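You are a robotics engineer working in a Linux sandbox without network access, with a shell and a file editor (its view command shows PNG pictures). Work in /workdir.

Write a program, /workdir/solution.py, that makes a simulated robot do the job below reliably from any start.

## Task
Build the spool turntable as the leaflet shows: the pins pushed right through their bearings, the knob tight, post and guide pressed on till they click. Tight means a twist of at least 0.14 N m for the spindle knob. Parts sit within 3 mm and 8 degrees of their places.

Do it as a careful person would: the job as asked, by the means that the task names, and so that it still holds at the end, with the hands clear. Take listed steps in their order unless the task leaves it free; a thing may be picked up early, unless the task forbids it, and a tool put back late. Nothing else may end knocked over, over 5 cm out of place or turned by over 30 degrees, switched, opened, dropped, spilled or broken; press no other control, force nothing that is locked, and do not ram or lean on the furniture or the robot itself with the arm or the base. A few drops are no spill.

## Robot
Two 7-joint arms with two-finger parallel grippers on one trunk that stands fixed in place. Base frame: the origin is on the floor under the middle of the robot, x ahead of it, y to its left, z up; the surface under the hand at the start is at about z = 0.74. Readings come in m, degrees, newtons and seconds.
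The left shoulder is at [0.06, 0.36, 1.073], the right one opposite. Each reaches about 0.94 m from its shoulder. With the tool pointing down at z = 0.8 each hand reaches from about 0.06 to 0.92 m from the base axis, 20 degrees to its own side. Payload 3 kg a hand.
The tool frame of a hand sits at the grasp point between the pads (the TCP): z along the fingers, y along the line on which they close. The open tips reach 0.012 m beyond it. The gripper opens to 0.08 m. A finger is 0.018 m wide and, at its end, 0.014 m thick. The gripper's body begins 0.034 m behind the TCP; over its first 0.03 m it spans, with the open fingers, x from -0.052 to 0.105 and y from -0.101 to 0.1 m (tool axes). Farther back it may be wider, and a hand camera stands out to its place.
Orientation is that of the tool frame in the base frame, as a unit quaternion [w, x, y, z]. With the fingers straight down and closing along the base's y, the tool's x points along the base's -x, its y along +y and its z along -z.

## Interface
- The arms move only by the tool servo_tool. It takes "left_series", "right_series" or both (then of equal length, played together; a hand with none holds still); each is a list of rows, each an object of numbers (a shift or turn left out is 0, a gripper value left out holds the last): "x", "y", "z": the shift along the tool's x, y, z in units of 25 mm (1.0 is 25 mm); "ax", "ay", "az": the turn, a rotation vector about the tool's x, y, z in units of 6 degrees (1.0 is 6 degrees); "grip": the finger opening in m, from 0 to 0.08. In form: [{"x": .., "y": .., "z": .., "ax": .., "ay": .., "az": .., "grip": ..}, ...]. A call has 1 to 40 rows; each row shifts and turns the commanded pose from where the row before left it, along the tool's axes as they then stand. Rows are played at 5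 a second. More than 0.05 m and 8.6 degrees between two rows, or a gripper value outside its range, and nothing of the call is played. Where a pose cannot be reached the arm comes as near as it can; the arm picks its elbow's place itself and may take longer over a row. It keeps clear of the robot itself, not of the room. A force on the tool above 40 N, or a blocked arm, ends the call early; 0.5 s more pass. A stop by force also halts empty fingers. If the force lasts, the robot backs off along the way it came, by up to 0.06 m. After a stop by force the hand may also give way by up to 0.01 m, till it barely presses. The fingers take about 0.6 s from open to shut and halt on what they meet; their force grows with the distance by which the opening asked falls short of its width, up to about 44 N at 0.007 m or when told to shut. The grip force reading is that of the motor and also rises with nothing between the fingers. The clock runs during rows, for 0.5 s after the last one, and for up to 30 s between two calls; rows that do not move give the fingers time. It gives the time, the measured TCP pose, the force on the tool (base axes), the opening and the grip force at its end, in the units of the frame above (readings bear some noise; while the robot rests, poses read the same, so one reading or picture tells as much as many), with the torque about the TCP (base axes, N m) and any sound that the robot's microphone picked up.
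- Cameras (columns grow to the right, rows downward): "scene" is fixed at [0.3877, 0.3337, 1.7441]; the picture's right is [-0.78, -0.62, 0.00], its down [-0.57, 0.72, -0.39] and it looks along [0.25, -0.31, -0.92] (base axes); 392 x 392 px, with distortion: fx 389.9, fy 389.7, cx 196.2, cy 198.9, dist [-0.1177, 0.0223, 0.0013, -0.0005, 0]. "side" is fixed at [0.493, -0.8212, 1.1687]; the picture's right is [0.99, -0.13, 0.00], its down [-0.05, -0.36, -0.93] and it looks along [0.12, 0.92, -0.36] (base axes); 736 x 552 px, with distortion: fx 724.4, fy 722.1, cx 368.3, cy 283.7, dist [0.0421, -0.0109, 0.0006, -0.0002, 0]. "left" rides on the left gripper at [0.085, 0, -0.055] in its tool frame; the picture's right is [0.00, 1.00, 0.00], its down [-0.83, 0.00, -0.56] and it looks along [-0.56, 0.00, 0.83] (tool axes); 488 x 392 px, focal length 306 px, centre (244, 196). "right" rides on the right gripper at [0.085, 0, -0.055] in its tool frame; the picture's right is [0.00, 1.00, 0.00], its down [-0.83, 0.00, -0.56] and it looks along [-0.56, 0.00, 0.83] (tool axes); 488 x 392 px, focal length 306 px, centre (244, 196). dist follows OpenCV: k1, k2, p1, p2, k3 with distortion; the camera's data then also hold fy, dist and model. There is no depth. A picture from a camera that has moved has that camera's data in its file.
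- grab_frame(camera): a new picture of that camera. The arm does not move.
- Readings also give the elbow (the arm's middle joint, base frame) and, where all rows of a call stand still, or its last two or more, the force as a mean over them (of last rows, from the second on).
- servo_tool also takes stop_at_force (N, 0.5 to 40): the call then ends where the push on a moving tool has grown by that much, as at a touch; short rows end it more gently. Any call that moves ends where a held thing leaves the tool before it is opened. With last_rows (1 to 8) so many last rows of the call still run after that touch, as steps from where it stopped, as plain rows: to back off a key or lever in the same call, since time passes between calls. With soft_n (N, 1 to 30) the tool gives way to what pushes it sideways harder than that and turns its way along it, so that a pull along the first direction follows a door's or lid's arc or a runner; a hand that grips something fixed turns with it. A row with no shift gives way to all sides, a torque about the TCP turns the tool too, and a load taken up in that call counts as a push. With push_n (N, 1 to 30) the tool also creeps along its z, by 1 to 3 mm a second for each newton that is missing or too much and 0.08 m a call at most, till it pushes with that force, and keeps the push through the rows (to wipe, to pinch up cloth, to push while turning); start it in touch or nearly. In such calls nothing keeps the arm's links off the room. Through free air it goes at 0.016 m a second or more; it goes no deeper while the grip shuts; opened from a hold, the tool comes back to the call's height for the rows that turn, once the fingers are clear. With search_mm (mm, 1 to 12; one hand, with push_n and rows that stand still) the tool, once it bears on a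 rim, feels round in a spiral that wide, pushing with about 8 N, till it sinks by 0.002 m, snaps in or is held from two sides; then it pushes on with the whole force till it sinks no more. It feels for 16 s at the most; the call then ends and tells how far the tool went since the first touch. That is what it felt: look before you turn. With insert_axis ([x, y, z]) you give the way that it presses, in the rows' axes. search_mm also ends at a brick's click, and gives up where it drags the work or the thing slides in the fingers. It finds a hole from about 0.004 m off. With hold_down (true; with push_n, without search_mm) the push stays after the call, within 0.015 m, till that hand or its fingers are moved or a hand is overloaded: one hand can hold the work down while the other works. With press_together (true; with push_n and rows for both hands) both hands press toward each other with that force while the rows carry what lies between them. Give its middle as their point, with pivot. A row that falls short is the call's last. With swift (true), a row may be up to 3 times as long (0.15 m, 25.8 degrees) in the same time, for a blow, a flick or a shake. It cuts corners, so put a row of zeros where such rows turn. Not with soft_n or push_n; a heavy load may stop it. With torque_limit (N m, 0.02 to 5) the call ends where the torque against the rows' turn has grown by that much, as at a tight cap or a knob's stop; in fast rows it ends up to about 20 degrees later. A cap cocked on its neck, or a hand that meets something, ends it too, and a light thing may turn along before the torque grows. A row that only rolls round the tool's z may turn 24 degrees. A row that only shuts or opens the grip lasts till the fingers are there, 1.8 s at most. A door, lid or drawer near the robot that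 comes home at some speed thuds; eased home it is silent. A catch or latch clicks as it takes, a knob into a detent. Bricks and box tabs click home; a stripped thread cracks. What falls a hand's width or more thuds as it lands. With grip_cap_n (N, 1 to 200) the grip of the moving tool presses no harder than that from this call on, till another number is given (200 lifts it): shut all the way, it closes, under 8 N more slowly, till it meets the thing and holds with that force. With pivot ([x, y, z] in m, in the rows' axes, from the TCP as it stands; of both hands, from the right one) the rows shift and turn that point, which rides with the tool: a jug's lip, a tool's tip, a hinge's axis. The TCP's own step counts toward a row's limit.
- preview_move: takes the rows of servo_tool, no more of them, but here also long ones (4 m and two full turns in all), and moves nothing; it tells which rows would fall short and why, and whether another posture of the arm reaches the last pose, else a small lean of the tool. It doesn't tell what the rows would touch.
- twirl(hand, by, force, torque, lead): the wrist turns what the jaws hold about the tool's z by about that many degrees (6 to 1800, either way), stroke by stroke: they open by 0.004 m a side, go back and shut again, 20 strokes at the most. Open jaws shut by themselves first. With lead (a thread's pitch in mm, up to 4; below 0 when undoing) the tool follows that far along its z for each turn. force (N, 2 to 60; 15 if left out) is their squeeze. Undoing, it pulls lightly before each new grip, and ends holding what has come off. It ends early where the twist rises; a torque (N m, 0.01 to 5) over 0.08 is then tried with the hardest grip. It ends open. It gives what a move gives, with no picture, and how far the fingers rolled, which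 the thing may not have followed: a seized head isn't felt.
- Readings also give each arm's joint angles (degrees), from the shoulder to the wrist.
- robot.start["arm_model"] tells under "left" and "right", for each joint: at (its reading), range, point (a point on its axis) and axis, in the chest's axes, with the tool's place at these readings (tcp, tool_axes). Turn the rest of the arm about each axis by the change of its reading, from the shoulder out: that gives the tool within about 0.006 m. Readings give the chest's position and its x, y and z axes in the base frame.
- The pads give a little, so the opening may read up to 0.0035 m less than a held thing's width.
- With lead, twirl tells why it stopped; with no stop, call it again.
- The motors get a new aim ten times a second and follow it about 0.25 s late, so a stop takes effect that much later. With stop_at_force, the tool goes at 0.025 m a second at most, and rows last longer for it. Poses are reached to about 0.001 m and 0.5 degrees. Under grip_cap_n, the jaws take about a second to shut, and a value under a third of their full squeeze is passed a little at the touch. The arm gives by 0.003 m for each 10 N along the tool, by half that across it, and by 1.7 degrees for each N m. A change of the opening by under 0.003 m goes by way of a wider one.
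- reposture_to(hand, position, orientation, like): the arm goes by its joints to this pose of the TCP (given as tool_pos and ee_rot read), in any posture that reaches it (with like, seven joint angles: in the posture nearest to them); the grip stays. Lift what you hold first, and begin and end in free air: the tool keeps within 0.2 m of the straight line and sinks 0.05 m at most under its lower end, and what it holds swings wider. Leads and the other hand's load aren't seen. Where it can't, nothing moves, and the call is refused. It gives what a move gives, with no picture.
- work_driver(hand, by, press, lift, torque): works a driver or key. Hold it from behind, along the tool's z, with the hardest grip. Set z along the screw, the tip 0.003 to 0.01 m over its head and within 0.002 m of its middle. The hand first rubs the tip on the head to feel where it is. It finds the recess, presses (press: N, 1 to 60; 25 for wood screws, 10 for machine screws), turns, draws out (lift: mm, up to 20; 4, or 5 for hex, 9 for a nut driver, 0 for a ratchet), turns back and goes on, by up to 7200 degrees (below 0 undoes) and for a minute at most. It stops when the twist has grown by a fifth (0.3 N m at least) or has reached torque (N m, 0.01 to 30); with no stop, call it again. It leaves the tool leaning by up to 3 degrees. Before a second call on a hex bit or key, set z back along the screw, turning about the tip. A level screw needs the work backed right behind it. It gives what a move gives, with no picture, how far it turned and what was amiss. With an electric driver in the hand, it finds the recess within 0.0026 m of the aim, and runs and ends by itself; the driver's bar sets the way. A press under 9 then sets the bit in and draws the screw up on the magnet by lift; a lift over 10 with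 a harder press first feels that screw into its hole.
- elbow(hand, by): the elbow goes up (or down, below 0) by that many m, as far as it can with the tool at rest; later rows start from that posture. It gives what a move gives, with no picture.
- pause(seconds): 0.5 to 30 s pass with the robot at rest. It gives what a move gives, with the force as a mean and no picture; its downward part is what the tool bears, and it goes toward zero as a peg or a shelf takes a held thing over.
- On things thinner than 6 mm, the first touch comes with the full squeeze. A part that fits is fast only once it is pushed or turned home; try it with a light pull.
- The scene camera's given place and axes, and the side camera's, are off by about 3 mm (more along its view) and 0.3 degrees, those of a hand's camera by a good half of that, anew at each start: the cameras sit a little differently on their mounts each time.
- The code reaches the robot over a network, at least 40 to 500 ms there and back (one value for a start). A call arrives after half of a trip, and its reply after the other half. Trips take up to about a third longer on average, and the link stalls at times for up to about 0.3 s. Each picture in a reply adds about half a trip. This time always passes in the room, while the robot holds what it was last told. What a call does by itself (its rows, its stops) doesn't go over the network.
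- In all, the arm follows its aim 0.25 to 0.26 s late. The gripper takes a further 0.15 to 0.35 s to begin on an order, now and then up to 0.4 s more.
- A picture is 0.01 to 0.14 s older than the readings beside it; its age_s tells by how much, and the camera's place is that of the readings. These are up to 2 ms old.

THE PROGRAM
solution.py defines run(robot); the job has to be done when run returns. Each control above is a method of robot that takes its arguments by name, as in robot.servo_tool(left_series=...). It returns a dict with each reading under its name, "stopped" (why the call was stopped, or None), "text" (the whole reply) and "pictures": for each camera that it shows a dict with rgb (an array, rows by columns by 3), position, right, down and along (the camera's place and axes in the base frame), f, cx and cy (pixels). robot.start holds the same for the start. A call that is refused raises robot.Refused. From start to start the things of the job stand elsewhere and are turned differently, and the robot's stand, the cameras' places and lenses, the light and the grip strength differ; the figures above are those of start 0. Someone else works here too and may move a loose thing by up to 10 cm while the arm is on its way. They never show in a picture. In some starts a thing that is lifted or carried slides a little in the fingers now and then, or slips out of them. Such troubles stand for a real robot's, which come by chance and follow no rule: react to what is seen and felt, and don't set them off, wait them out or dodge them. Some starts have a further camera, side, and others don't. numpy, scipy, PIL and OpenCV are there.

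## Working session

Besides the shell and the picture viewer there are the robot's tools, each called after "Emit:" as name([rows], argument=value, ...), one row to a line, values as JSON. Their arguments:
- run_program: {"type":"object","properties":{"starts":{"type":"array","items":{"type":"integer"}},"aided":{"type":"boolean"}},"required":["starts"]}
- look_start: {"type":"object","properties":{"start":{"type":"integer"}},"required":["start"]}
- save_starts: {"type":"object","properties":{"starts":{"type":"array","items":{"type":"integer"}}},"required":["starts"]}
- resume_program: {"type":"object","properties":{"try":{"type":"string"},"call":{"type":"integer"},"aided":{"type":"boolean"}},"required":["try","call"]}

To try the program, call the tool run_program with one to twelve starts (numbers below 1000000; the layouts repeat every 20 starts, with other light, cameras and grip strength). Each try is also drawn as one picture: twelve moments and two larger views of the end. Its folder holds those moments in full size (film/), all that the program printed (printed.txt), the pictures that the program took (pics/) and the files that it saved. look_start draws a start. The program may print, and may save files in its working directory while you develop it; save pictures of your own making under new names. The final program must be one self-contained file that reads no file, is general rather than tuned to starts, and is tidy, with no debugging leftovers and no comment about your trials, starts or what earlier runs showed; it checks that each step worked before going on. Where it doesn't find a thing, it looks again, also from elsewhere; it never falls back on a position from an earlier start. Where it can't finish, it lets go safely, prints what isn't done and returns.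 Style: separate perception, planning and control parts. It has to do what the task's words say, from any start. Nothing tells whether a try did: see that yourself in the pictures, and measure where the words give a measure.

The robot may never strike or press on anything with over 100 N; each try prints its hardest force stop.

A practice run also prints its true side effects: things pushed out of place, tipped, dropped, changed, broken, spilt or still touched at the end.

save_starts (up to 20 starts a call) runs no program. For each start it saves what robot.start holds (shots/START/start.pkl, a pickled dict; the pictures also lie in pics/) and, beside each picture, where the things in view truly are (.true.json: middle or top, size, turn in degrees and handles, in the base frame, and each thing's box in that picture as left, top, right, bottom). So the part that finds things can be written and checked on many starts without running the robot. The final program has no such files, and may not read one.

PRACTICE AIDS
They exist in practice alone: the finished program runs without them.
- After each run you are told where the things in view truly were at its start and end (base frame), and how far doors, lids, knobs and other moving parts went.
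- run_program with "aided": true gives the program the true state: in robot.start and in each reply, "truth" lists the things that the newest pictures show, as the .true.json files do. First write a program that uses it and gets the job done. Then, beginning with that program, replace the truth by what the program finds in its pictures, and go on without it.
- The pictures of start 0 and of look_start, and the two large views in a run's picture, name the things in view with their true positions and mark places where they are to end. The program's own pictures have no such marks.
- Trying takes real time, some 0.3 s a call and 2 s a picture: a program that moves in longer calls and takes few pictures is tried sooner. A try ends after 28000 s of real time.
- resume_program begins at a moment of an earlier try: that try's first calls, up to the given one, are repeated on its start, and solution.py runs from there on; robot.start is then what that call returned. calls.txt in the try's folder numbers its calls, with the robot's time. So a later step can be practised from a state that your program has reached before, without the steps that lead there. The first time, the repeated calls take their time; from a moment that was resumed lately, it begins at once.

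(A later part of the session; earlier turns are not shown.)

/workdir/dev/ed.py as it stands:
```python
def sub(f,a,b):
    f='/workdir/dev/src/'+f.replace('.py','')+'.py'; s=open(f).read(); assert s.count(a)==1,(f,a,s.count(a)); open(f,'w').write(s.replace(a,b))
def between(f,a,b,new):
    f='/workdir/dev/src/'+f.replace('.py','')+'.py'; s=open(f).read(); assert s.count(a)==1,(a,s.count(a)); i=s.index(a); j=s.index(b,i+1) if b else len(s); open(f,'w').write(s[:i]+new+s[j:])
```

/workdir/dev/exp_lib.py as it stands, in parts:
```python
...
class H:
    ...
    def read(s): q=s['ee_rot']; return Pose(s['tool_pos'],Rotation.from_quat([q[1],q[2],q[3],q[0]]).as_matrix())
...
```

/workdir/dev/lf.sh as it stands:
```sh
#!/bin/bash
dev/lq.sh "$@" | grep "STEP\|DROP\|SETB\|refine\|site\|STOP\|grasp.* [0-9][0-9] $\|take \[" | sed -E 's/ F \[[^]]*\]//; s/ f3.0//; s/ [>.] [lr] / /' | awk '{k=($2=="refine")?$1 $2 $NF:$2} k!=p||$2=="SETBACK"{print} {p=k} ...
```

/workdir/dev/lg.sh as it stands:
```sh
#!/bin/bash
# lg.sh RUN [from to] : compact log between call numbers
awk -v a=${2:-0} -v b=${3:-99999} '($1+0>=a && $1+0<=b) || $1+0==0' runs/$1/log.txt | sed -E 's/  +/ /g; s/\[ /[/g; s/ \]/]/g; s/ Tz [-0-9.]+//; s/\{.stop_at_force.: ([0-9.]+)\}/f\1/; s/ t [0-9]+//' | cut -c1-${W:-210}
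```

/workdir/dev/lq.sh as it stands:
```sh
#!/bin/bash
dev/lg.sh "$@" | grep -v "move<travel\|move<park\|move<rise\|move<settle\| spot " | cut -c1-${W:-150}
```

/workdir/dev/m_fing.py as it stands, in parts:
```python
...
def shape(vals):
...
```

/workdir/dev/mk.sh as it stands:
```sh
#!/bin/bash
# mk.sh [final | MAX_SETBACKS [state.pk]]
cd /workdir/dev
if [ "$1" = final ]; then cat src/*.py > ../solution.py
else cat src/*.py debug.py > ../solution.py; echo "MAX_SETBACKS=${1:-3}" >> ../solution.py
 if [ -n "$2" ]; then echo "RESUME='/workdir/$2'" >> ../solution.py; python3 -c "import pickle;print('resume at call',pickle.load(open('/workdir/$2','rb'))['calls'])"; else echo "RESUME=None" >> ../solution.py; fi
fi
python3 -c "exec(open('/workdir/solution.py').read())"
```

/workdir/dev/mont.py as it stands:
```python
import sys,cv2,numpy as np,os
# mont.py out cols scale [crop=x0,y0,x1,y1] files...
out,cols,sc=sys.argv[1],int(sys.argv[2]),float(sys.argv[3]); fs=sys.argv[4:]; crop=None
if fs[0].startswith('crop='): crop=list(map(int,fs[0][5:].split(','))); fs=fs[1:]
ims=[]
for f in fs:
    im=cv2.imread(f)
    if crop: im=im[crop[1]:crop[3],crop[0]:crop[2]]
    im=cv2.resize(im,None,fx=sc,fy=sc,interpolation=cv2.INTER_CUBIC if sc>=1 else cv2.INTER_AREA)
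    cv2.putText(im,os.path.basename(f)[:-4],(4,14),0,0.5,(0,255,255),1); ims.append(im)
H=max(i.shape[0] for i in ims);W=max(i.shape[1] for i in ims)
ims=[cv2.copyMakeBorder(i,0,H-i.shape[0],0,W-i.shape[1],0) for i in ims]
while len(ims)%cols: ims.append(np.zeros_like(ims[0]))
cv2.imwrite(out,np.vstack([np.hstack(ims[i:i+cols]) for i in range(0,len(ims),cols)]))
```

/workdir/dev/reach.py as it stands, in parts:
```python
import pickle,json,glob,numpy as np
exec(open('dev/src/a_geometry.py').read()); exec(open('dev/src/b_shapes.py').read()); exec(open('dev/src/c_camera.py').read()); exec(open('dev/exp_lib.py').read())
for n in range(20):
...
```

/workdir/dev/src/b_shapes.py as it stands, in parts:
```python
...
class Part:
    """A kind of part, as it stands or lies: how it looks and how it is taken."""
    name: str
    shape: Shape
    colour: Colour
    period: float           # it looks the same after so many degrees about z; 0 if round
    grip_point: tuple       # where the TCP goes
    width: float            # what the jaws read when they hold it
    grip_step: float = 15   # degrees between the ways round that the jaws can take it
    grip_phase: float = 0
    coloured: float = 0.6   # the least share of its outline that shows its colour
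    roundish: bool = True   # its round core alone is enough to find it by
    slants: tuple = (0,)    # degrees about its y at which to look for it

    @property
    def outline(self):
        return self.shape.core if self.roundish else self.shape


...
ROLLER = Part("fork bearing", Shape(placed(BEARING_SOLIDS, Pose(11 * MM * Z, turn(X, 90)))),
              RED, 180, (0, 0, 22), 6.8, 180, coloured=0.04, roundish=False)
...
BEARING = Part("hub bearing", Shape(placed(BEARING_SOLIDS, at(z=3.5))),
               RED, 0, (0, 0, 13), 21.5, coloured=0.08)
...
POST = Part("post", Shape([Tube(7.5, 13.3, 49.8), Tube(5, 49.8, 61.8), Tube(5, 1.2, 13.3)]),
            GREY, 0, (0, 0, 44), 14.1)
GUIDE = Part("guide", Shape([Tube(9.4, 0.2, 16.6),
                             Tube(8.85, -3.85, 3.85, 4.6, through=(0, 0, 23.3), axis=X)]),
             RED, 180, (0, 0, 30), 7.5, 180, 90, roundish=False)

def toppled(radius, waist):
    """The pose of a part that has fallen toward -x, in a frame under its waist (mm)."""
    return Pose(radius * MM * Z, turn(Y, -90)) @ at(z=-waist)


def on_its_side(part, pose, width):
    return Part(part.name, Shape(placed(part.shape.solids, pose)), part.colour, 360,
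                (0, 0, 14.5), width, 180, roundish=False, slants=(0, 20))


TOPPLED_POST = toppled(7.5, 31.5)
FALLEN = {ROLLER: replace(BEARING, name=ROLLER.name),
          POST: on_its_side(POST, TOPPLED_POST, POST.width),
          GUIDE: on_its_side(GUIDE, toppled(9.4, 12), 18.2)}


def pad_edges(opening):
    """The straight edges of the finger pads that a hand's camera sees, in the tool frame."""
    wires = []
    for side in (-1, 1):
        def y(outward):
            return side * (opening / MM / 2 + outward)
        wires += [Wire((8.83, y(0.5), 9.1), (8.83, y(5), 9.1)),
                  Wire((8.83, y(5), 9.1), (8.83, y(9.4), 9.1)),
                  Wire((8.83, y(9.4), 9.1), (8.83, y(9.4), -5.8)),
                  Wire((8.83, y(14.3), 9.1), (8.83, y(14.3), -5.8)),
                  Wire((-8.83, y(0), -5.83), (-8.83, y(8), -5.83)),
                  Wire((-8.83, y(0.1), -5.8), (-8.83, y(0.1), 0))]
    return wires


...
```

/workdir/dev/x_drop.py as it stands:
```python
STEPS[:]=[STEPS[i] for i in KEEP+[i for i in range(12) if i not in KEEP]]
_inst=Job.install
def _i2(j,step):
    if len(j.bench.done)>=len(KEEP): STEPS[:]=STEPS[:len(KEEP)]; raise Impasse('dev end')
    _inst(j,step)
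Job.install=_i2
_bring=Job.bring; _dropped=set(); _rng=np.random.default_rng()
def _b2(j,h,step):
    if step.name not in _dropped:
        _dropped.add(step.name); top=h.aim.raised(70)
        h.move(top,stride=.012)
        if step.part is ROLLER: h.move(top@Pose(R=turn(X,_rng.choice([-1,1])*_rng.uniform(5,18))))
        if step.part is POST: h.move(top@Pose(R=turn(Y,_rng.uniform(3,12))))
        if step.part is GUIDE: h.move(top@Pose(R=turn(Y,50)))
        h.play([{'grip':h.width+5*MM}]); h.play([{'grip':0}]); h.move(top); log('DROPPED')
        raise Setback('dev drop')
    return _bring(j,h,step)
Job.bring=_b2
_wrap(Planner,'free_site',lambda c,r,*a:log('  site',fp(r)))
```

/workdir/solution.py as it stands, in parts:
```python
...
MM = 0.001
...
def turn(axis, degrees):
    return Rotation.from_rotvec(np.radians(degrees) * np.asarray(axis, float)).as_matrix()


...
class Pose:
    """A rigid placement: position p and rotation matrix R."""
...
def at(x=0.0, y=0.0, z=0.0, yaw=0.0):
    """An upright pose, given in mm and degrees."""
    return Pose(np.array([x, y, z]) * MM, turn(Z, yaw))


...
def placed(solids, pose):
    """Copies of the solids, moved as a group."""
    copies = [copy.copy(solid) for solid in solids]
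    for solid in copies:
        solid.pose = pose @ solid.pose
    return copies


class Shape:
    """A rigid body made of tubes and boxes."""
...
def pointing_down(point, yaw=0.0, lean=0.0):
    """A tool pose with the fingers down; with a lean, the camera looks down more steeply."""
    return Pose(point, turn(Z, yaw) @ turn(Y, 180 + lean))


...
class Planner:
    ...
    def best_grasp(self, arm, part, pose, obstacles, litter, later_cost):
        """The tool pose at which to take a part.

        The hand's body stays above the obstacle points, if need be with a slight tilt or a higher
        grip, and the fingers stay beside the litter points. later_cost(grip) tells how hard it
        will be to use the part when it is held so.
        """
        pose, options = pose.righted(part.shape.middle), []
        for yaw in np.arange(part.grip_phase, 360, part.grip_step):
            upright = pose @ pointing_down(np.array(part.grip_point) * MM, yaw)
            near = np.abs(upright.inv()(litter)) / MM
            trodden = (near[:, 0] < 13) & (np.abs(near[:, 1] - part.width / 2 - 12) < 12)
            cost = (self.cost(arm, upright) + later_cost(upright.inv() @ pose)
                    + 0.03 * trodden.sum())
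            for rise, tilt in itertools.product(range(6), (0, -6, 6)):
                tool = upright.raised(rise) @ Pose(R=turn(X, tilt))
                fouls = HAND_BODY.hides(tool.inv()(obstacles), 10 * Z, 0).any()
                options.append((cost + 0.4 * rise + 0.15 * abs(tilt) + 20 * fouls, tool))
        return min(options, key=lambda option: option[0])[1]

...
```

```bash
cd /workdir; dev/lf.sh 032_start42 140 400 | head -70; ls runs/032_start42/*.png | sed -n 40,90p | xargs -n1 basename | tr '\n' ' '
```

```text
140 set_opening<grasp 1 [634.7 303. 790.]|-15 w 14.0 35 
145 DROPPED
145 SETBACK dev drop
218 refine post [662.3 307.6 746.8]|-71 0.42 FALLEN 
226 site [740. 610. 740.]|-90
228 take [662. 307.9 746.4]|109 d [-0.6 0. 0.] -0.0 0.85
231 probe<reach_down 7 STOP [662.8 309.6 768.2]|-71 w 26.4 0 
234 SETBACK the jaws did not get hold of the post
241 refine post [662.8 307.7 745.7]|109 0.43 FALLEN 
241 refine post [665.2 312.9 742.3]|-64 0.33 FALLEN 13
249 site [740. 590. 740.]|-90
251 take [662.2 307.3 745.7]|109 d [-0.6 -0.3 0.] -0.0 0.85
256 probe<reach_down 8 STOP [662.1 308.2 768.5]|-71 w 25.9 0 
259 SETBACK the jaws did not get hold of the post
266 refine post [662.6 307.8 745.8]|109 0.44 FALLEN 
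274 site [740. 590. 740.]|-90
276 take [662.2 307.5 745.8]|-71 d [-0.4 -0.3 0.] -0.0 0.84
280 probe<reach_down 7 STOP [663. 307.5 768.]|-71 w 26.0 0 
283 SETBACK the jaws did not get hold of the post
290 refine post [662.8 307.8 745.8]|-71 0.41 FALLEN 
298 site [740. 590. 740.]|-90
300 take [662.1 307.7 745.8]|109 d [-0.7 0.2 0.] -0.0 0.86
305 probe<reach_down 7 STOP [662.8 307.6 768.1]|-71 w 26.2 0 
308 SETBACK the jaws did not get hold of the post
315 refine post [662.2 307.5 746.3]|-71 0.42 FALLEN 
315 refine post [662.3 307.2 746.3]|-71 0.39 FALLEN 
323 site [740. 590. 740.]|-90
325 take [661.8 308. 746.3]|-71 d [-0.4 0.5 0.] -0.0 0.86
330 probe<reach_down 8 STOP [661.2 307.8 768.3]|-71 w 26.1 0 
333 SETBACK the jaws did not get hold of the post
340 refine post [662.6 307.4 746.1]|-71 0.37 FALLEN 
348 site [740. 610. 740.]|-90
350 take [661.8 307.5 746.2]|109 d [-0.7 0.3 0.] -0.0 0.82
353 probe<reach_down 8 STOP [661.2 308.3 768.4]|-71 w 25.7 0 
356 SETBACK the jaws did not get hold of the post
363 refine post [662.9 307.9 746.2]|108 0.46 FALLEN 4
371 site [740. 590. 740.]|-90
373 take [661.4 307.4 746.3]|-72 d [-0.6 -0.2 -0.] 0.0 0.8
376 probe<reach_down 7 STOP [661.5 307.7 768.4]|-71 w 25.8 0 
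379 SETBACK the jaws did not get hold of the post
154_look.png 156_look.png 158_look.png 160_look.png 162_look.png 164_look.png 166_look.png 168_look.png 170_look.png 172_look.png 174_look.png 176_look.png 179_look_round.png 181_look_round.png 183_look_round.png 185_look_round.png 187_look_round.png 189_look_round.png 191_look_round.png 193_look_round.png 195_look_round.png 198_look_round.png 200_look_round.png 202_look_round.png 204_look_round.png 206_look_round.png 208_look_round.png 210_look_round.png 212_look_round.png 214_look_round.png 216_look.png 218_look.png 220_free_site.png 222_free_site.png 224_free_site.png 226_free_site.png 228_take.png 237_locate_base.png 239_look.png 241_look.png 243_free_site.png 245_free_site.png 247_free_site.png 249_free_site.png 251_take.png 262_locate_base.png 264_look.png 266_look.png 268_free_site.png 270_free_site.png 272_free_site.png 
```

```bash
cd /workdir; python3 dev/mont.py v/a.png 3 1 runs/032_start42/{154_look,156_look,216_look,218_look,228_take}.png runs/032_start48/165_take.png; dev/lq.sh 032_start42 145 235 | cut -c1-140; dev/lg.sh 032_start48 108 127
```

```text
145 . l move<_b2 2 [634.8 303.1 859.5]|-15 F [-0.6 -1.3 0.2] w 0.0 27 
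145 DROPPED
145 SETBACK dev drop
146 . l regroup<install 3 [634.3 303.6 859.7]|-15 F [-0.1 -0.2 0.6] w 0.0 27 
152 refine post [616.7 317.2 735.3]|0 0.13 
152 refine post [601.6 288.4 751.3]|0 0.11 
152 refine post [652.6 315.4 739.1]|49 0.16 FALLEN 
152 refine post [645.9 314.1 737.6]|55 0.26 FALLEN 34
158 refine post [665.6 309.9 745.7]|-68 0.23 FALLEN 
158 refine post [667.5 274.1 740.4]|-84 0.14 FALLEN 
158 refine post [654.9 296.9 741.4]|-21 0.18 FALLEN 
158 refine post [670.1 272.6 734.8]|105 0.17 FALLEN 
164 refine post [581.9 339.7 741.3]|0 0.14 
164 refine post [575.2 316.3 739.]|-97 0.11 FALLEN 
164 refine post [597.8 347.7 733.2]|42 0.28 FALLEN 30
170 refine post [695.7 508.3 742.9]|99 0.15 FALLEN 
170 refine post [658.2 491.1 735.]|-33 0.1 FALLEN 
170 refine post [677.7 496.3 739.2]|2 0.16 FALLEN 
176 refine post [650.1 521.5 736.3]|72 0.12 FALLEN 
214 leads base [601. 153.]
214 leads guide [492. 179.]
214 leads post [642. 304.] [842. 122.] [755. -608.] [658. 327.] [567. 366.] [757. -623.] [752. -653.] [742. -605.] [735. -647.] [612. -566.]
214 leads fork bearing [652. 498.] [720. -597.] [707. -623.] [649. 445.] [720. -667.] [621. 61.]
214 leads platter [618. -119.]
214 leads collar [586. -405.]
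214 leads knob [458. -63.]
214 leads pin [547. 401.] [556. 508.] [550. 456.] [569. 449.] [575. 502.]
214 leads hub bearing [584. 333.] [490. 177.] [647. 437.] [657. 449.] [481. 186.] [656. 502.]
218 refine post [662.3 307.6 746.8]|-71 0.42 FALLEN 
218 refine post [672. 273. 734.2]|99 0.17 FALLEN 
218 refine post [662.5 307.8 746.4]|-71 0.43 FALLEN 
226 site [740. 610. 740.]|-90
228 take [662. 307.9 746.4]|109 d [-0.6 0. 0.] -0.0 0.85
229 > l probe<reach_down 4 f3.0 [662.5 308.4 774.8]|-71 F [-0.5 0.5 0.4] w 26.4 0 
230 settle err [0.5 0.6 -0.1]
231 > l probe<reach_down 7 f3.0 STOP [662.8 309.6 768.2]|-71 F [1.1 0.2 -0.1] w 26.4 0 
232 > l probe<reach_down 4 f3.0 STOP [662.8 309.6 768.2]|-71 F [0.6 0.2 0.2] w 26.5 0 
233 . l move<reach_down 1 [662.8 309.6 768.3]|-71 F [-0.4 -0.9 -0.1] w 26.5 0 
234 . l set_opening<take 1 [662.9 309.6 768.3]|-71 F [-1.2 0.5 -0.2] w 26.5 0 
234 SETBACK the jaws did not get hold of the post
108 . l move<travel 17 [457.7 73.2 853.3]|-118 F [0.1 -0.5 -0.5] w 6.7 40 
109 held fork bearing [0.9 -0. 21.9] d [0.3 -0. 0.] [-0. -0. -0.] 0.83
109 follow [458.3 75. 739.6]|92 d [1.2 0.5 0.] -0.0 0.72
110 . l move<travel 5 [411.5 100. 809.4]|-118 F [-0.7 -0.1 0.] w 6.7 40 
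111 > l probe<bring 4 f3.0 [411.6 98.9 799.3]|-118 F [0.6 0.1 0.1] w 6.7 39 
112 held fork bearing [0.9 0.3 21.9] d [0. 0.3 0.] [0. -0. 0.] 0.67
112 follow [458.4 75.3 740.3]|92 d [0.1 0.3 0.] -0.0 0.71
113 . l move<settle 1 [411.4 98.9 799.3]|-118 F [0.2 0.6 0.7] w 6.7 40 
113 settle err [-0.4 -0.3 -0.3]
114 > l probe<sink 18 f3.0 STOP [412.2 98.8 781.8]|-118 F [-0.4 0.1 0.9] w 6.7 40 ['stopped in row 18 (left hand): the force on the tool passed its limit at 40 N (the readings are from after the stop); the comm
114 SETBACK stopped in row 18 (left hand): the force on the tool passed its limit at 40 N (the readings are from after the stop); the commanded pose is now the measured one
115 . l regroup<install 3 [412.3 98.9 781.8]|-118 F [-0.5 -0.4 0.2] w 6.7 40 
116 . l move<rise 6 [412.6 99.3 853.8]|-118 F [0.9 -0.7 0.1] w 6.7 40 
117 . l move<travel 18 [417.4 75.5 976.5]|-0 F [0.6 0.7 -0.1] w 6.7 40 
118 spot base 118_locate_base ['[457.6 74.6 739.7]|92 0.59']
119 . l move<travel 18 [457.6 74.7 853.2]|-118 F [0.1 -0.2 0.1] w 6.7 40 
120 held fork bearing [0.9 -0. 21.9] d [-0. -0.3 0.] [-0. 0. -0.] 0.8
120 follow [458.8 75.1 740.3]|92 d [1.2 0.6 0.] -0.1 0.76
121 . l move<travel 5 [412.3 98.5 812.7]|-118 F [-0.4 0.2 0.3] w 6.7 40 
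122 > l probe<bring 5 f3.0 [413.1 99.8 799.5]|-118 F [0.7 0.2 0.4] w 6.7 40 
123 held fork bearing [0.9 -0. 21.9] d [0. -0. 0.] [0. -0. -0.] 0.65
123 follow [458.9 75.1 740.3]|92 d [0.1 0. 0.] 0.0 0.73
124 . l move<settle 1 [413.1 99.7 798.9]|-118 F [0. 0.3 0.4] w 6.7 40 
125 . l move<settle 1 [412.5 99. 799.2]|-118 F [0.5 -0.1 -0.4] w 6.7 40 
125 settle err [-0. 0.2 -0.5]
126 > l probe<sink 18 f3.0 STOP [412.3 98.9 781.7]|-118 F [-1.4 0. 2.4] w 6.7 40 
127 > l probe<sink 3 f3.0 STOP [412.5 98.8 781.7]|-118 F [-1.5 0.3 1.3] w 6.7 40 
```

View /workdir/v/a.png

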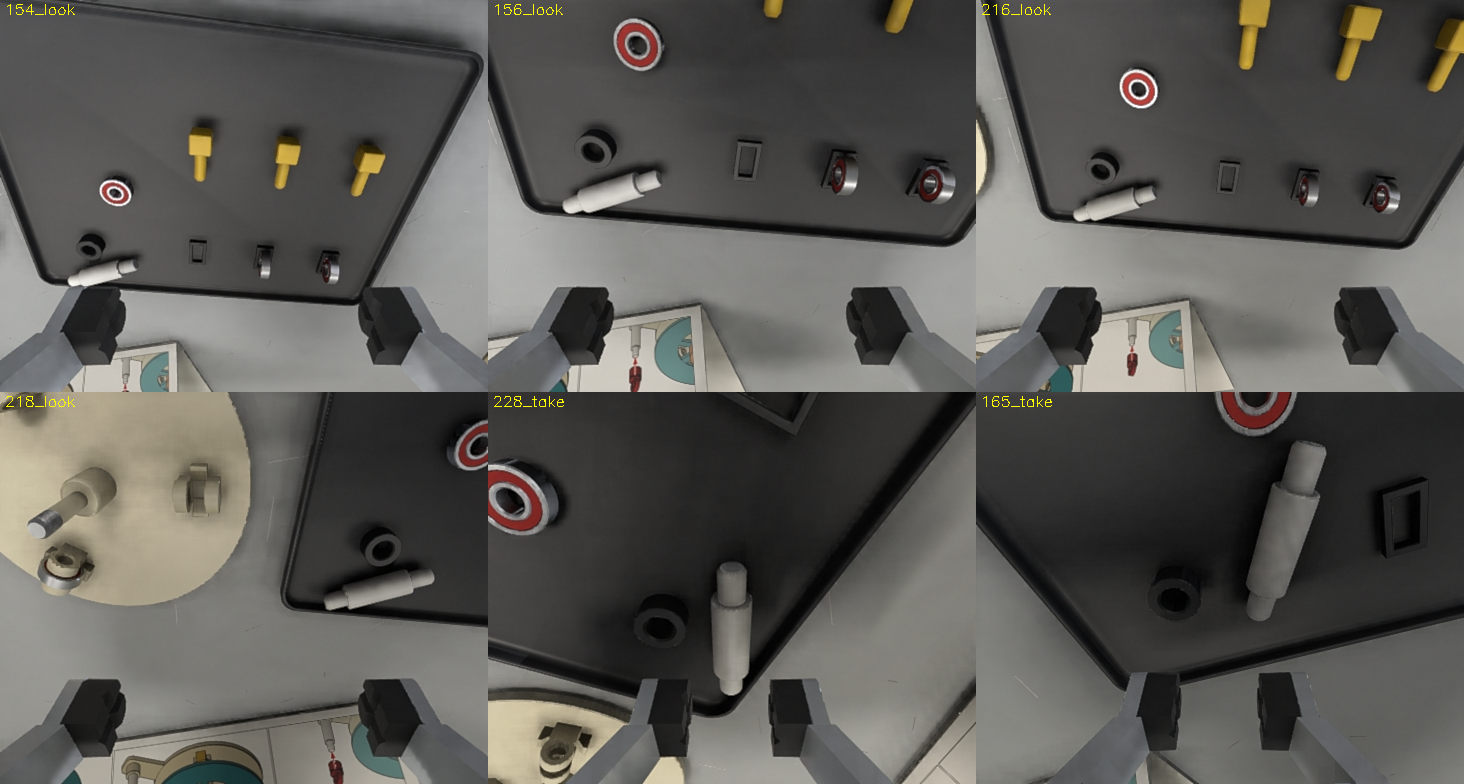

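```bash
cd /workdir; python3 - <<'E'
exec(open('dev/ed.py').read())
sub('b_shapes',"""    slants: tuple = (0,)    # degrees about its y at which to look for it
""","""    slants: tuple = (0,)    # degrees about its y at which to look for it
    grip_shifts: tuple = (0,)   # mm along its x by which the grip point may be moved
""")
between('b_shapes',"\n\n\ndef toppled","def pad_edges",'''

def toppled(radius, waist):
    """The pose of a part that has fallen toward -x, in a frame under its waist (mm)."""
    return Pose(radius * MM * Z, turn(Y, -90)) @ at(z=-waist)


def on_its_side(part, pose, width, grip_shifts):
    return Part(part.name, Shape(placed(part.shape.solids, pose)), part.colour, 360,
                (0, 0, 14.5), width, 180, roundish=False, slants=(0, 20), grip_shifts=grip_shifts)


TOPPLED_POST = toppled(7.5, 31.5)
FALLEN = {ROLLER: replace(BEARING, name=ROLLER.name),
          POST: on_its_side(POST, TOPPLED_POST, POST.width, (0, -11, 11, -21, 21)),
          GUIDE: on_its_side(GUIDE, toppled(9.4, 12), 18.2, (0, 7, 13))}


''')
sub('e_plan',"""        for yaw in np.arange(part.grip_phase, 360, part.grip_step):
            upright = pose @ pointing_down(np.array(part.grip_point) * MM, yaw)
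""","""        for yaw, shift in itertools.product(np.arange(part.grip_phase, 360, part.grip_step),
                                            part.grip_shifts):
            upright = pose @ at(x=shift) @ pointing_down(np.array(part.grip_point) * MM, yaw)
""")
sub('e_plan',"""                    + 0.03 * trodden.sum())""","""                    + 0.03 * trodden.sum() + 0.02 * abs(shift))""")
E
sed -n '/^GUIDE = /,/^def toppled/p' dev/src/b_shapes.py
sed -i 's/if step.name not in _dropped:/if step.name not in _dropped and step.name in DROPS:/' dev/x_drop.py
sed -i '1i DROPS=[STEPS[i].name for i in globals().get("DROP",KEEP)]' dev/x_drop.py
dev/mk.sh 14; echo "KEEP=list(range(12)); DROP=[3,5,6,7,8,9]" >> solution.py; cat dev/x_drop.py >> solution.py; python3 -c "exec(open('/workdir/solution.py').read())"
```

```text
GUIDE = Part("guide", Shape([Tube(9.4, 0.2, 16.6),
                             Tube(8.85, -3.85, 3.85, 4.6, through=(0, 0, 23.3), axis=X)]),
             RED, 180, (0, 0, 30), 7.5, 180, 90, roundish=False)


def toppled(radius, waist):
```

Emit:
run_program(starts=[37,38,39,56], aided=true)

```text
start 37: the program ran to its end; ended at 1238 s after 606 calls; force stops 0; side effects: none; picture: runs/033_start37/film.png
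truly, at the start (base frame, m): turntable base middle [0.594, 0.083, 0.772], turned -88.0 degrees; ball bearing middle [0.609, 0.46, 0.757], turned 1.0 degrees; axle pin middle [0.519, 0.458, 0.753], turned -179.0 degrees; ball bearing middle [0.61, 0.405, 0.757], turned 1.0 degrees; axle pin middle [0.52, 0.403, 0.753], turned -179.0 degrees; ball bearing middle [0.611, 0.35, 0.757], turned 1.0 degrees; axle pin middle [0.521, 0.348, 0.753], turned -179.0 degrees; spool platter middle [0.53, -0.171, 0.756], turned -94.0 degrees; ball bearing middle [0.566, 0.309, 0.749], turned -89.0 degrees; spool collar middle [0.445, -0.432, 0.747], turned 25.0 degrees; spindle knob middle [0.654, -0.397, 0.746], turned 59.0 degrees; guide post middle [0.615, 0.265, 0.777], turned -89.0 degrees; filament guide middle [0.42, 0.147, 0.756], turned 162.0 degrees; bearing tray middle [0.553, 0.359, 0.748], turned -89.0 degrees; platter tray middle [0.527, -0.216, 0.746], turned -94.0 degrees; turntable leaflet middle [0.871, 0.067, 0.873], turned -98.0 degrees
truly, at the end (base frame, m): turntable base middle [0.597, 0.087, 0.772], turned -81.0 degrees; ball bearing middle [0.584, 0.169, 0.761], turned 9.0 degrees; axle pin middle [0.583, 0.175, 0.762], turned 9.0 degrees; ball bearing middle [0.64, 0.099, 0.761], turned -111.0 degrees; axle pin middle [0.648, 0.096, 0.762], turned 69.0 degrees; ball bearing middle [0.552, 0.084, 0.761], turned -51.0 degrees; axle pin middle [0.546, 0.079, 0.762], turned -51.0 degrees; spool platter middle [0.592, 0.117, 0.782], turned -140.0 degrees; ball bearing middle [0.592, 0.117, 0.79], turned -100.0 degrees; spool collar middle [0.592, 0.117, 0.784], turned 109.0 degrees; spindle knob middle [0.592, 0.117, 0.801], turned -45.0 degrees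; guide post middle [0.611, -0.004, 0.78], turned -111.0 degrees; filament guide middle [0.611, -0.004, 0.815], turned -81.0 degrees; printed pulley middle [0.448, -0.63, 0.753], turned -90.0 degrees; printed cube middle [0.448, -0.72, 0.757], turned -82.0 degrees; cable clip packet middle [0.548, -0.625, 0.753], turned -86.0 degrees
pin 1 through its bearing: dev drop.
pin 3 through its bearing: dev drop.
platter on the spindle: dev drop.
bearing in the hub: dev drop.
bearing in the hub: the hub bearing is no longer where it was seen.
collar over the hub: dev drop.
knob tight on the spindle: dev drop.
The turntable is built.

start 38: the program ran to its end; ended at 1189 s after 579 calls; force stops 0; side effects: none; picture: runs/033_start38/film.png
truly, at the start (base frame, m): turntable base middle [0.602, -0.01, 0.772], turned 90.0 degrees; ball bearing middle [0.589, 0.393, 0.757], turned -2.0 degrees; axle pin middle [0.499, 0.396, 0.753], turned 178.0 degrees; ball bearing middle [0.587, 0.338, 0.757], turned -2.0 degrees; axle pin middle [0.497, 0.341, 0.753], turned 178.0 degrees; ball bearing middle [0.586, 0.283, 0.757], turned -2.0 degrees; axle pin middle [0.496, 0.286, 0.753], turned 178.0 degrees; spool platter middle [0.521, -0.218, 0.756], turned -90.0 degrees; ball bearing middle [0.54, 0.224, 0.749], turned 149.0 degrees; spool collar middle [0.661, -0.5, 0.747], turned -112.0 degrees; spindle knob middle [0.403, -0.297, 0.746], turned -168.0 degrees; guide post middle [0.584, 0.198, 0.777], turned -92.0 degrees; filament guide middle [0.449, 0.173, 0.762], turned -111.0 degrees; bearing tray middle [0.527, 0.295, 0.748], turned -92.0 degrees; platter tray middle [0.548, -0.28, 0.746], turned -90.0 degrees; turntable leaflet middle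 [0.86, 0.093, 0.873], turned -74.0 degrees
truly, at the end (base frame, m): turntable base middle [0.602, -0.011, 0.772], turned 94.0 degrees; ball bearing middle [0.558, -0.018, 0.761], turned 64.0 degrees; axle pin middle [0.551, -0.015, 0.762], turned 64.0 degrees; ball bearing middle [0.608, -0.093, 0.761], turned 4.0 degrees; axle pin middle [0.608, -0.101, 0.762], turned 4.0 degrees; ball bearing middle [0.647, -0.012, 0.761], turned -56.0 degrees; axle pin middle [0.654, -0.008, 0.762], turned -56.0 degrees; spool platter middle [0.604, -0.041, 0.782], turned -144.0 degrees; ball bearing middle [0.604, -0.041, 0.79], turned -153.0 degrees; spool collar middle [0.604, -0.041, 0.784], turned -34.0 degrees; spindle knob middle [0.604, -0.041, 0.801], turned 41.0 degrees; guide post middle [0.596, 0.081, 0.78], turned -133.0 degrees; filament guide middle [0.596, 0.081, 0.815], turned -86.0 degrees; printed pulley middle [0.448, -0.68, 0.753], turned -90.0 degrees; green wiping cloth middle [0.506, 0.732, 0.763], its own corners [[0.467, 0.837, 0.742], [0.471, 0.749, 0.741], [0.571, 0.653, 0.741], [0.478, 0.778, 0.764]], 18% lying open; cable clip packet middle [0.548, -0.675, 0.753], turned -86.0 degrees
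pin 1 through its bearing: dev drop.
pin 3 through its bearing: dev drop.
platter on the spindle: the platter is no longer where it was seen.
platter on the spindle: dev drop.
bearing in the hub: dev drop.
collar over the hub: dev drop.
knob tight on the spindle: dev drop.
The turntable is built.

start 39: the program ran to its end; ended at 1195 s after 597 calls; force stops 0; side effects: none; picture: runs/033_start39/film.png
truly, at the start (base frame, m): turntable base middle [0.571, 0.11, 0.772], turned -76.0 degrees; ball bearing middle [0.56, 0.5, 0.757], turned 1.0 degrees; axle pin middle [0.47, 0.499, 0.753], turned -179.0 degrees; ball bearing middle [0.56, 0.445, 0.757], turned 1.0 degrees; axle pin middle [0.47, 0.444, 0.753], turned -179.0 degrees; ball bearing middle [0.561, 0.39, 0.757], turned 1.0 degrees; axle pin middle [0.471, 0.389, 0.753], turned -179.0 degrees; spool platter middle [0.521, -0.127, 0.756], turned -167.0 degrees; ball bearing middle [0.515, 0.35, 0.749], turned -89.0 degrees; spool collar middle [0.72, -0.271, 0.747], turned -177.0 degrees; spindle knob middle [0.457, -0.388, 0.746], turned -59.0 degrees; guide post middle [0.564, 0.305, 0.777], turned -89.0 degrees; filament guide middle [0.418, 0.308, 0.762], turned -116.0 degrees; bearing tray middle [0.502, 0.4, 0.748], turned -89.0 degrees; platter tray middle [0.498, -0.18, 0.746], turned -90.0 degrees; turntable leaflet middle [0.816, 0.134, 0.873], turned -83.0 degrees
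truly, at the end (base frame, m): turntable base middle [0.572, 0.11, 0.772], turned -71.0 degrees; ball bearing middle [0.529, 0.099, 0.761], turned -41.0 degrees; axle pin middle [0.524, 0.094, 0.762], turned -41.0 degrees; ball bearing middle [0.546, 0.187, 0.761], turned -161.0 degrees; axle pin middle [0.544, 0.194, 0.762], turned -161.0 degrees; ball bearing middle [0.614, 0.128, 0.761], turned -101.0 degrees; axle pin middle [0.621, 0.127, 0.762], turned -101.0 degrees; spool platter middle [0.563, 0.138, 0.782], turned 167.0 degrees; ball bearing middle [0.563, 0.138, 0.79], turned -115.0 degrees; spool collar middle [0.562, 0.138, 0.784], turned 157.0 degrees; spindle knob middle [0.563, 0.138, 0.801], turned -170.0 degrees; guide post middle [0.602, 0.023, 0.78], turned -116.0 degrees; filament guide middle [0.602, 0.023, 0.815], turned -71.0 degrees; printed pulley middle [0.398, -0.58, 0.753], turned -90.0 degrees; printed cube middle [0.398, -0.67, 0.757], turned -82.0 degrees; cable clip packet middle [0.498, -0.575, 0.753], turned -86.0 degrees
pin 1 through its bearing: dev drop.
pin 1 through its bearing: the pin did not go through.
pin 3 through its bearing: dev drop.
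platter on the spindle: dev drop.
bearing in the hub: dev drop.
collar over the hub: dev drop.
knob tight on the spindle: dev drop.
The turntable is built.

start 56: the program ran to its end; ended at 1115 s after 430 calls; force stops 0; side effects: none; picture: runs/033_start56/film.png
truly, at the start (base frame, m): turntable base middle [0.531, 0.008, 0.772], turned 83.0 degrees; ball bearing middle [0.657, 0.4, 0.757], turned 0.0 degrees; axle pin middle [0.567, 0.4, 0.753], turned -180.0 degrees; ball bearing middle [0.657, 0.345, 0.757], turned 0.0 degrees; axle pin middle [0.567, 0.345, 0.753], turned -180.0 degrees; ball bearing middle [0.657, 0.29, 0.757], turned 0.0 degrees; axle pin middle [0.567, 0.29, 0.753], turned -180.0 degrees; spool platter middle [0.618, -0.231, 0.756], turned -18.0 degrees; ball bearing middle [0.61, 0.25, 0.749], turned -90.0 degrees; spool collar middle [0.449, -0.221, 0.747], turned -30.0 degrees; spindle knob middle [0.486, -0.474, 0.746], turned -21.0 degrees; guide post middle [0.658, 0.205, 0.777], turned -90.0 degrees; filament guide middle [0.538, 0.233, 0.762], turned -166.0 degrees; bearing tray middle [0.598, 0.3, 0.748], turned -90.0 degrees; platter tray middle [0.598, -0.28, 0.746], turned -90.0 degrees
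truly, at the end (base frame, m): turntable base middle [0.531, 0.008, 0.772], turned 83.0 degrees; ball bearing middle [0.827, 0.099, 0.743], turned -19.0 degrees; axle pin middle [0.567, 0.399, 0.753], turned -180.0 degrees; ball bearing middle [0.521, -0.073, 0.761], turned -7.0 degrees; axle pin middle [0.567, 0.344, 0.753], turned -179.0 degrees; ball bearing middle [0.486, 0.009, 0.761], turned 53.0 degrees; axle pin middle [0.566, 0.289, 0.753], turned -180.0 degrees; spool platter middle [0.618, -0.231, 0.756], turned -18.0 degrees; ball bearing middle [0.61, 0.249, 0.749], turned -90.0 degrees; spool collar middle [0.449, -0.221, 0.747], turned -30.0 degrees; spindle knob middle [0.486, -0.474, 0.746], turned -21.0 degrees; guide post middle [0.658, 0.202, 0.777], turned -90.0 degrees; filament guide middle [0.538, 0.232, 0.762], turned -166.0 degrees; printed pulley middle [0.498, -0.68, 0.753], turned -90.0 degrees; green wiping cloth middle [0.556, 0.732, 0.763], its own corners [[0.517, 0.837, 0.742], [0.521, 0.749, 0.741], [0.621, 0.653, 0.741], [0.528, 0.778, 0.764]], 18% lying open; printed cube middle [0.498, -0.77, 0.757], turned -82.0 degrees
bearing 1 in its fork: the fork bearing is no longer in the hand.
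bearing 3 in its fork: the hand does not get to where it is sent.
bearing 3 in its fork: the hand does not get to where it is sent.
bearing 3 in its fork: the hand does not get to where it is sent.
bearing 3 in its fork: the hand does not get to where it is sent.
bearing 3 in its fork: the hand does not get to where it is sent.
bearing 3 in its fork: the hand does not get to where it is sent.
bearing 3 in its fork: the hand does not get to where it is sent.
bearing 3 in its fork: the hand does not get to where it is sent.
bearing 3 in its fork: the hand does not get to where it is sent.
bearing 3 in its fork: the hand does not get to where it is sent.
Stopped: bearing 3 in its fork failed 10 times.
Not done: bearing 3 in its fork, pin 1 through its bearing, pin 2 through its bearing, pin 3 through its bearing, platter on the spindle, bearing in the hub, collar over the hub, knob tight on the spindle, post clicked into its socket, guide clicked onto the post.
```

```bash
cd /workdir; dev/lg.sh 033_start56 0 52 | grep -v leads | cut -c1-150 | sed -n '4,5p;22,60p'; dev/lf.sh 033_start56 50 260 | head -40
```

```text
6 . r move<travel 6 [440. 159.1 1029.2]|-0 F [0.5 -0.2 -0.1] w 79.8 0 
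7 leaflet (array([906.2, 18.7, 842.1]), array([-86.2, 4. , 50.6]), array([-235.1, 216.7]))
29 . l move<travel 7 [650.8 316.7 841.7]|-1 F [0. 0.2 -1.] w 80.1 0 
30 spot fork bearing 028_look ['[658.1 397.2 742.5]|-1 0.49']
30 refine fork bearing [657. 398.4 744.5]|-0 0.3 
30 spot fork bearing 030_look ['[659.1 401.9 742.1]|0 0.51']
30 refine fork bearing [656.2 399.3 745.9]|1 0.47 
31 . l move<travel 7 [655.2 400.2 795.7]|1 F [-0.5 0.8 1.5] w 19.1 0 
32 take [656.7 399.4 745.9]|1 d [0.5 0.1 0.] -0.0 0.66
33 > l probe<reach_down 4 f3.0 [657.1 399.9 784.]|1 F [-0.2 -0.2 0.2] w 19.1 0 
34 . l move<settle 1 [657. 400. 784.]|1 F [-0.6 0.3 0.4] w 19.1 0 
35 . l move<settle 1 [656.7 399. 784.1]|1 F [-0.4 0.2 0.4] w 19.1 0 
36 . l move<settle 1 [656.3 399.9 782.9]|1 F [-1. -0.3 0.6] w 19.1 0 
36 settle err [-0.4 0.5 1.]
37 > l probe<reach_down 8 f3.0 [656.6 399.2 768.4]|1 F [-0.2 -0.4 -0.3] w 19.1 0 
38 . l set_opening<grasp 1 [656.6 399.2 768.5]|1 F [0.6 -0.4 0.8] w 10.0 0 
39 . l set_opening<grasp 1 [656.6 399.2 768.4]|1 F [0. -0.1 -0.5] w 7.3 40 
40 . l move<rise 8 [655.9 398.8 855.2]|1 F [-0.2 0.3 -0.8] w 7.3 40 
41 . l move<travel 20 [529. -21.9 853.3]|-127 F [0.4 -0.1 -0.1] w 0.0 30 
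42 SETBACK the fork bearing is no longer in the hand
43 > l regroup<install 3 STOP [528.9 -21.9 853.7]|-127 F [0. 0.6 0.] w 0.0 31 ['stopped in row 1 (left hand): the held thing left the tool; the comman
44 . l move<travel 20 [488. -21.5 977.3]|0 F [0.2 0.1 0.8] w 79.6 0 
45 spot base 045_locate_base ['[527.6 -21.8 740.1]|83 0.56']
46 . l move<park 18 [360.2 526.2 1040.4]|0 F [-0.4 0.4 -1.] w 79.6 0 
47 . r move<travel 16 [519.7 -102.8 841.9]|0 F [-0.3 -0.3 -0.8] w 79.8 0 
48 spot fork bearing 048_look []
48 spot fork bearing 048_look []
49 . r move<park 16 [361.8 -529.2 1044.1]|0 F [0.2 0.9 -0.5] w 79.8 0 
50 . l move<travel 13 [649.1 371.6 847.]|-1 F [-1.3 -0.4 -0.5] w 79.6 0 
51 spot fork bearing 051_look ['[657.7 287.5 743.1]|-0 0.54']
51 spot fork bearing 051_look []
52 . l move<travel 8 [648.1 205.5 843.1]|-1 F [-0.5 -0.4 0.6] w 79.6 0 
53 refine fork bearing [655.9 289.4 745.9]|1 0.47 
53 refine fork bearing [655.9 289.4 745.9]|1 0.46 
55 take [656.1 288.9 745.9]|1 d [0.2 -0.5 0.] -0.0 0.61
62 set_opening<grasp 1 [655.1 288.2 768.1]|1 w 6.7 40 
71 probe<sink 19 STOP [486.4 9.7 782.]|-127 w 6.8 40 
77 STEP bearing 2 in its fork
143 refine fork bearing [656.8 341.6 746.]|-0 0.5 
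143 refine fork bearing [656.8 341.6 746.]|-1 0.49 
145 take [657. 341.5 746.]|-0 d [0.2 -0.2 0.] -0.0 0.62
152 set_opening<grasp 1 [654.9 341.6 767.4]|-0 w 7.0 40 
161 probe<sink 18 STOP [518.4 -73.7 791.1]|-7 w 7.0 40 
168 STEP bearing 3 in its fork
194 refine fork bearing [827.6 97.8 738.9]|54 0.36 
224 refine fork bearing [831.1 95.4 733.9]|-119 0.35 
224 refine fork bearing [826.7 98. 740.1]|0 0.81 FALLEN 
232 site [780. 490. 740.]|-90
234 take [826.6 98.1 740.2]|0 d [-0. 0.1 -0.] 0.0 0.93
238 SETBACK the hand does not get to where it is sent
245 refine fork bearing [831.1 95.1 733.7]|-121 0.34 
245 refine fork bearing [826.8 98. 740.]|0 0.82 FALLEN 
253 site [780. 490. 740.]|-90
255 take [826.7 98.4 740.]|0 d [-0.1 0.4 -0.] 0.0 0.95
259 SETBACK the hand does not get to where it is sent
```

View /workdir/runs/033_start56/film.png

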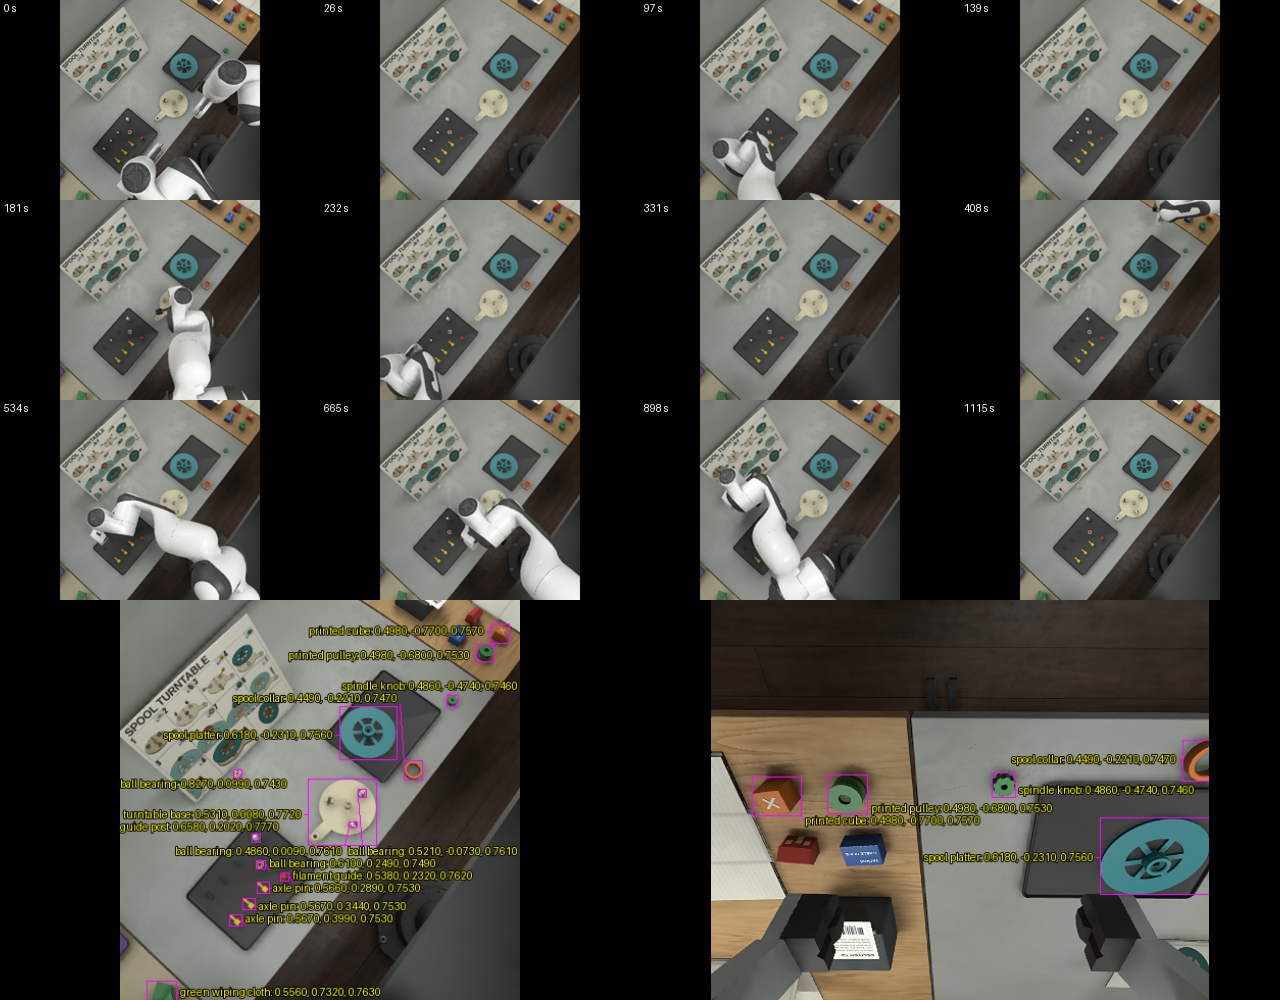

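```bash
cd /workdir; dev/lg.sh 033_start56 232 240 | cut -c1-260; for f in runs/*/log.txt; do awk -v f=$f '/STEP/{s=$0} /no longer in the hand|held thing left/{if(!(s in seen)){print f, s, "|", substr($0,1,60)}; seen[s]=1}' $f; done | grep -v "runs/03[012]\|runs/02[89]" | cut -c1-150; sed -n 38,44p runs/033_start56/calls.txt | cut -c1-300; python3 dev/mont.py v/a.png 3 1 runs/033_start56/{222_look,224_look,234_take}.png
```

```text
232 site [780. 490. 740.]|-90
233 > l move<travel 17 [822.5 102.1 822.3]|0 F [0.7 0.8 -1.] w 33.2 0 ['left hand out of reach, approached as far as the arm can: row 16 (row 16: joint 3 at its end (1 is at the shoulder); short by 0.011 m and 
234 take [826.6 98.1 740.2]|0 d [-0. 0.1 -0.] 0.0 0.93
235 > l probe<reach_down 14 f3.0 [820.2 100.2 803.]|0 F [-0.6 0.1 0.6] w 33.2 0 ['left hand out of reach, approached as far as the arm can: row 6 (row 6: joint 3 at its end (1 is at the shoulder); short by 0.00
236 . l move<settle 1 [820.3 100.2 803.1]|0 F [-0.3 0. 0.] w 33.2 0 
237 > l move<settle 4 [820. 101.5 794.]|0 F [0.5 -0.4 0.5] w 33.2 0 ['left hand out of reach, approached as far as the arm can: row 2 (row 2: the arm is stretched; short by 0.01 m and 0.0 degrees)']
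238 > l move<settle 3 [819.3 101.7 790.3]|0 F [0.6 1.2 -0.3] w 33.2 0 ['left hand out of reach, approached as far as the arm can: row 1 (row 1: the arm is stretched; short by 0.006 m and 0.0 degrees)']
238 SETBACK the hand does not get to where it is sent
239 . l move<rise 5 [819.8 102.4 843.2]|0 F [-0.4 -0.4 -0.3] w 33.2 0 
240 . l move<travel 14 [486.2 -22.4 976.7]|0 F [0.6 0.7 -0.6] w 80.1 0 
runs/019_start11/log.txt 298 STEP platter on the spindle | 311   > l move<rise 8  STOP [548.5 -85.8 841.3]|-121 F [-1.6
runs/022_start15/log.txt 26 STEP bearing 1 in its fork | 39   > l move<rise 7  STOP [538.6 342.1 829. ]|-5 F [-2.3  1
runs/027_start41/log.txt 469 STEP guide clicked onto the post | 483   > l move<rise 8  STOP [346.4 126.8 856.7]|-98 F [-0.9 
runs/027_start50/log.txt 84 STEP bearing 3 in its fork | 98   > l move<rise 8  STOP [702.  335.5 837.3]|3 F [-0.5 -0.
runs/033_start56/log.txt 26 STEP bearing 1 in its fork | 42 SETBACK the fork bearing is no longer in the hand
38 106.2 s servo_tool
39 107.6 s servo_tool
40 110.0 s servo_tool
41 114.8 s servo_tool
42 115.2 s grab_frame
43 116.3 s servo_tool
44 121.7 s servo_tool
```

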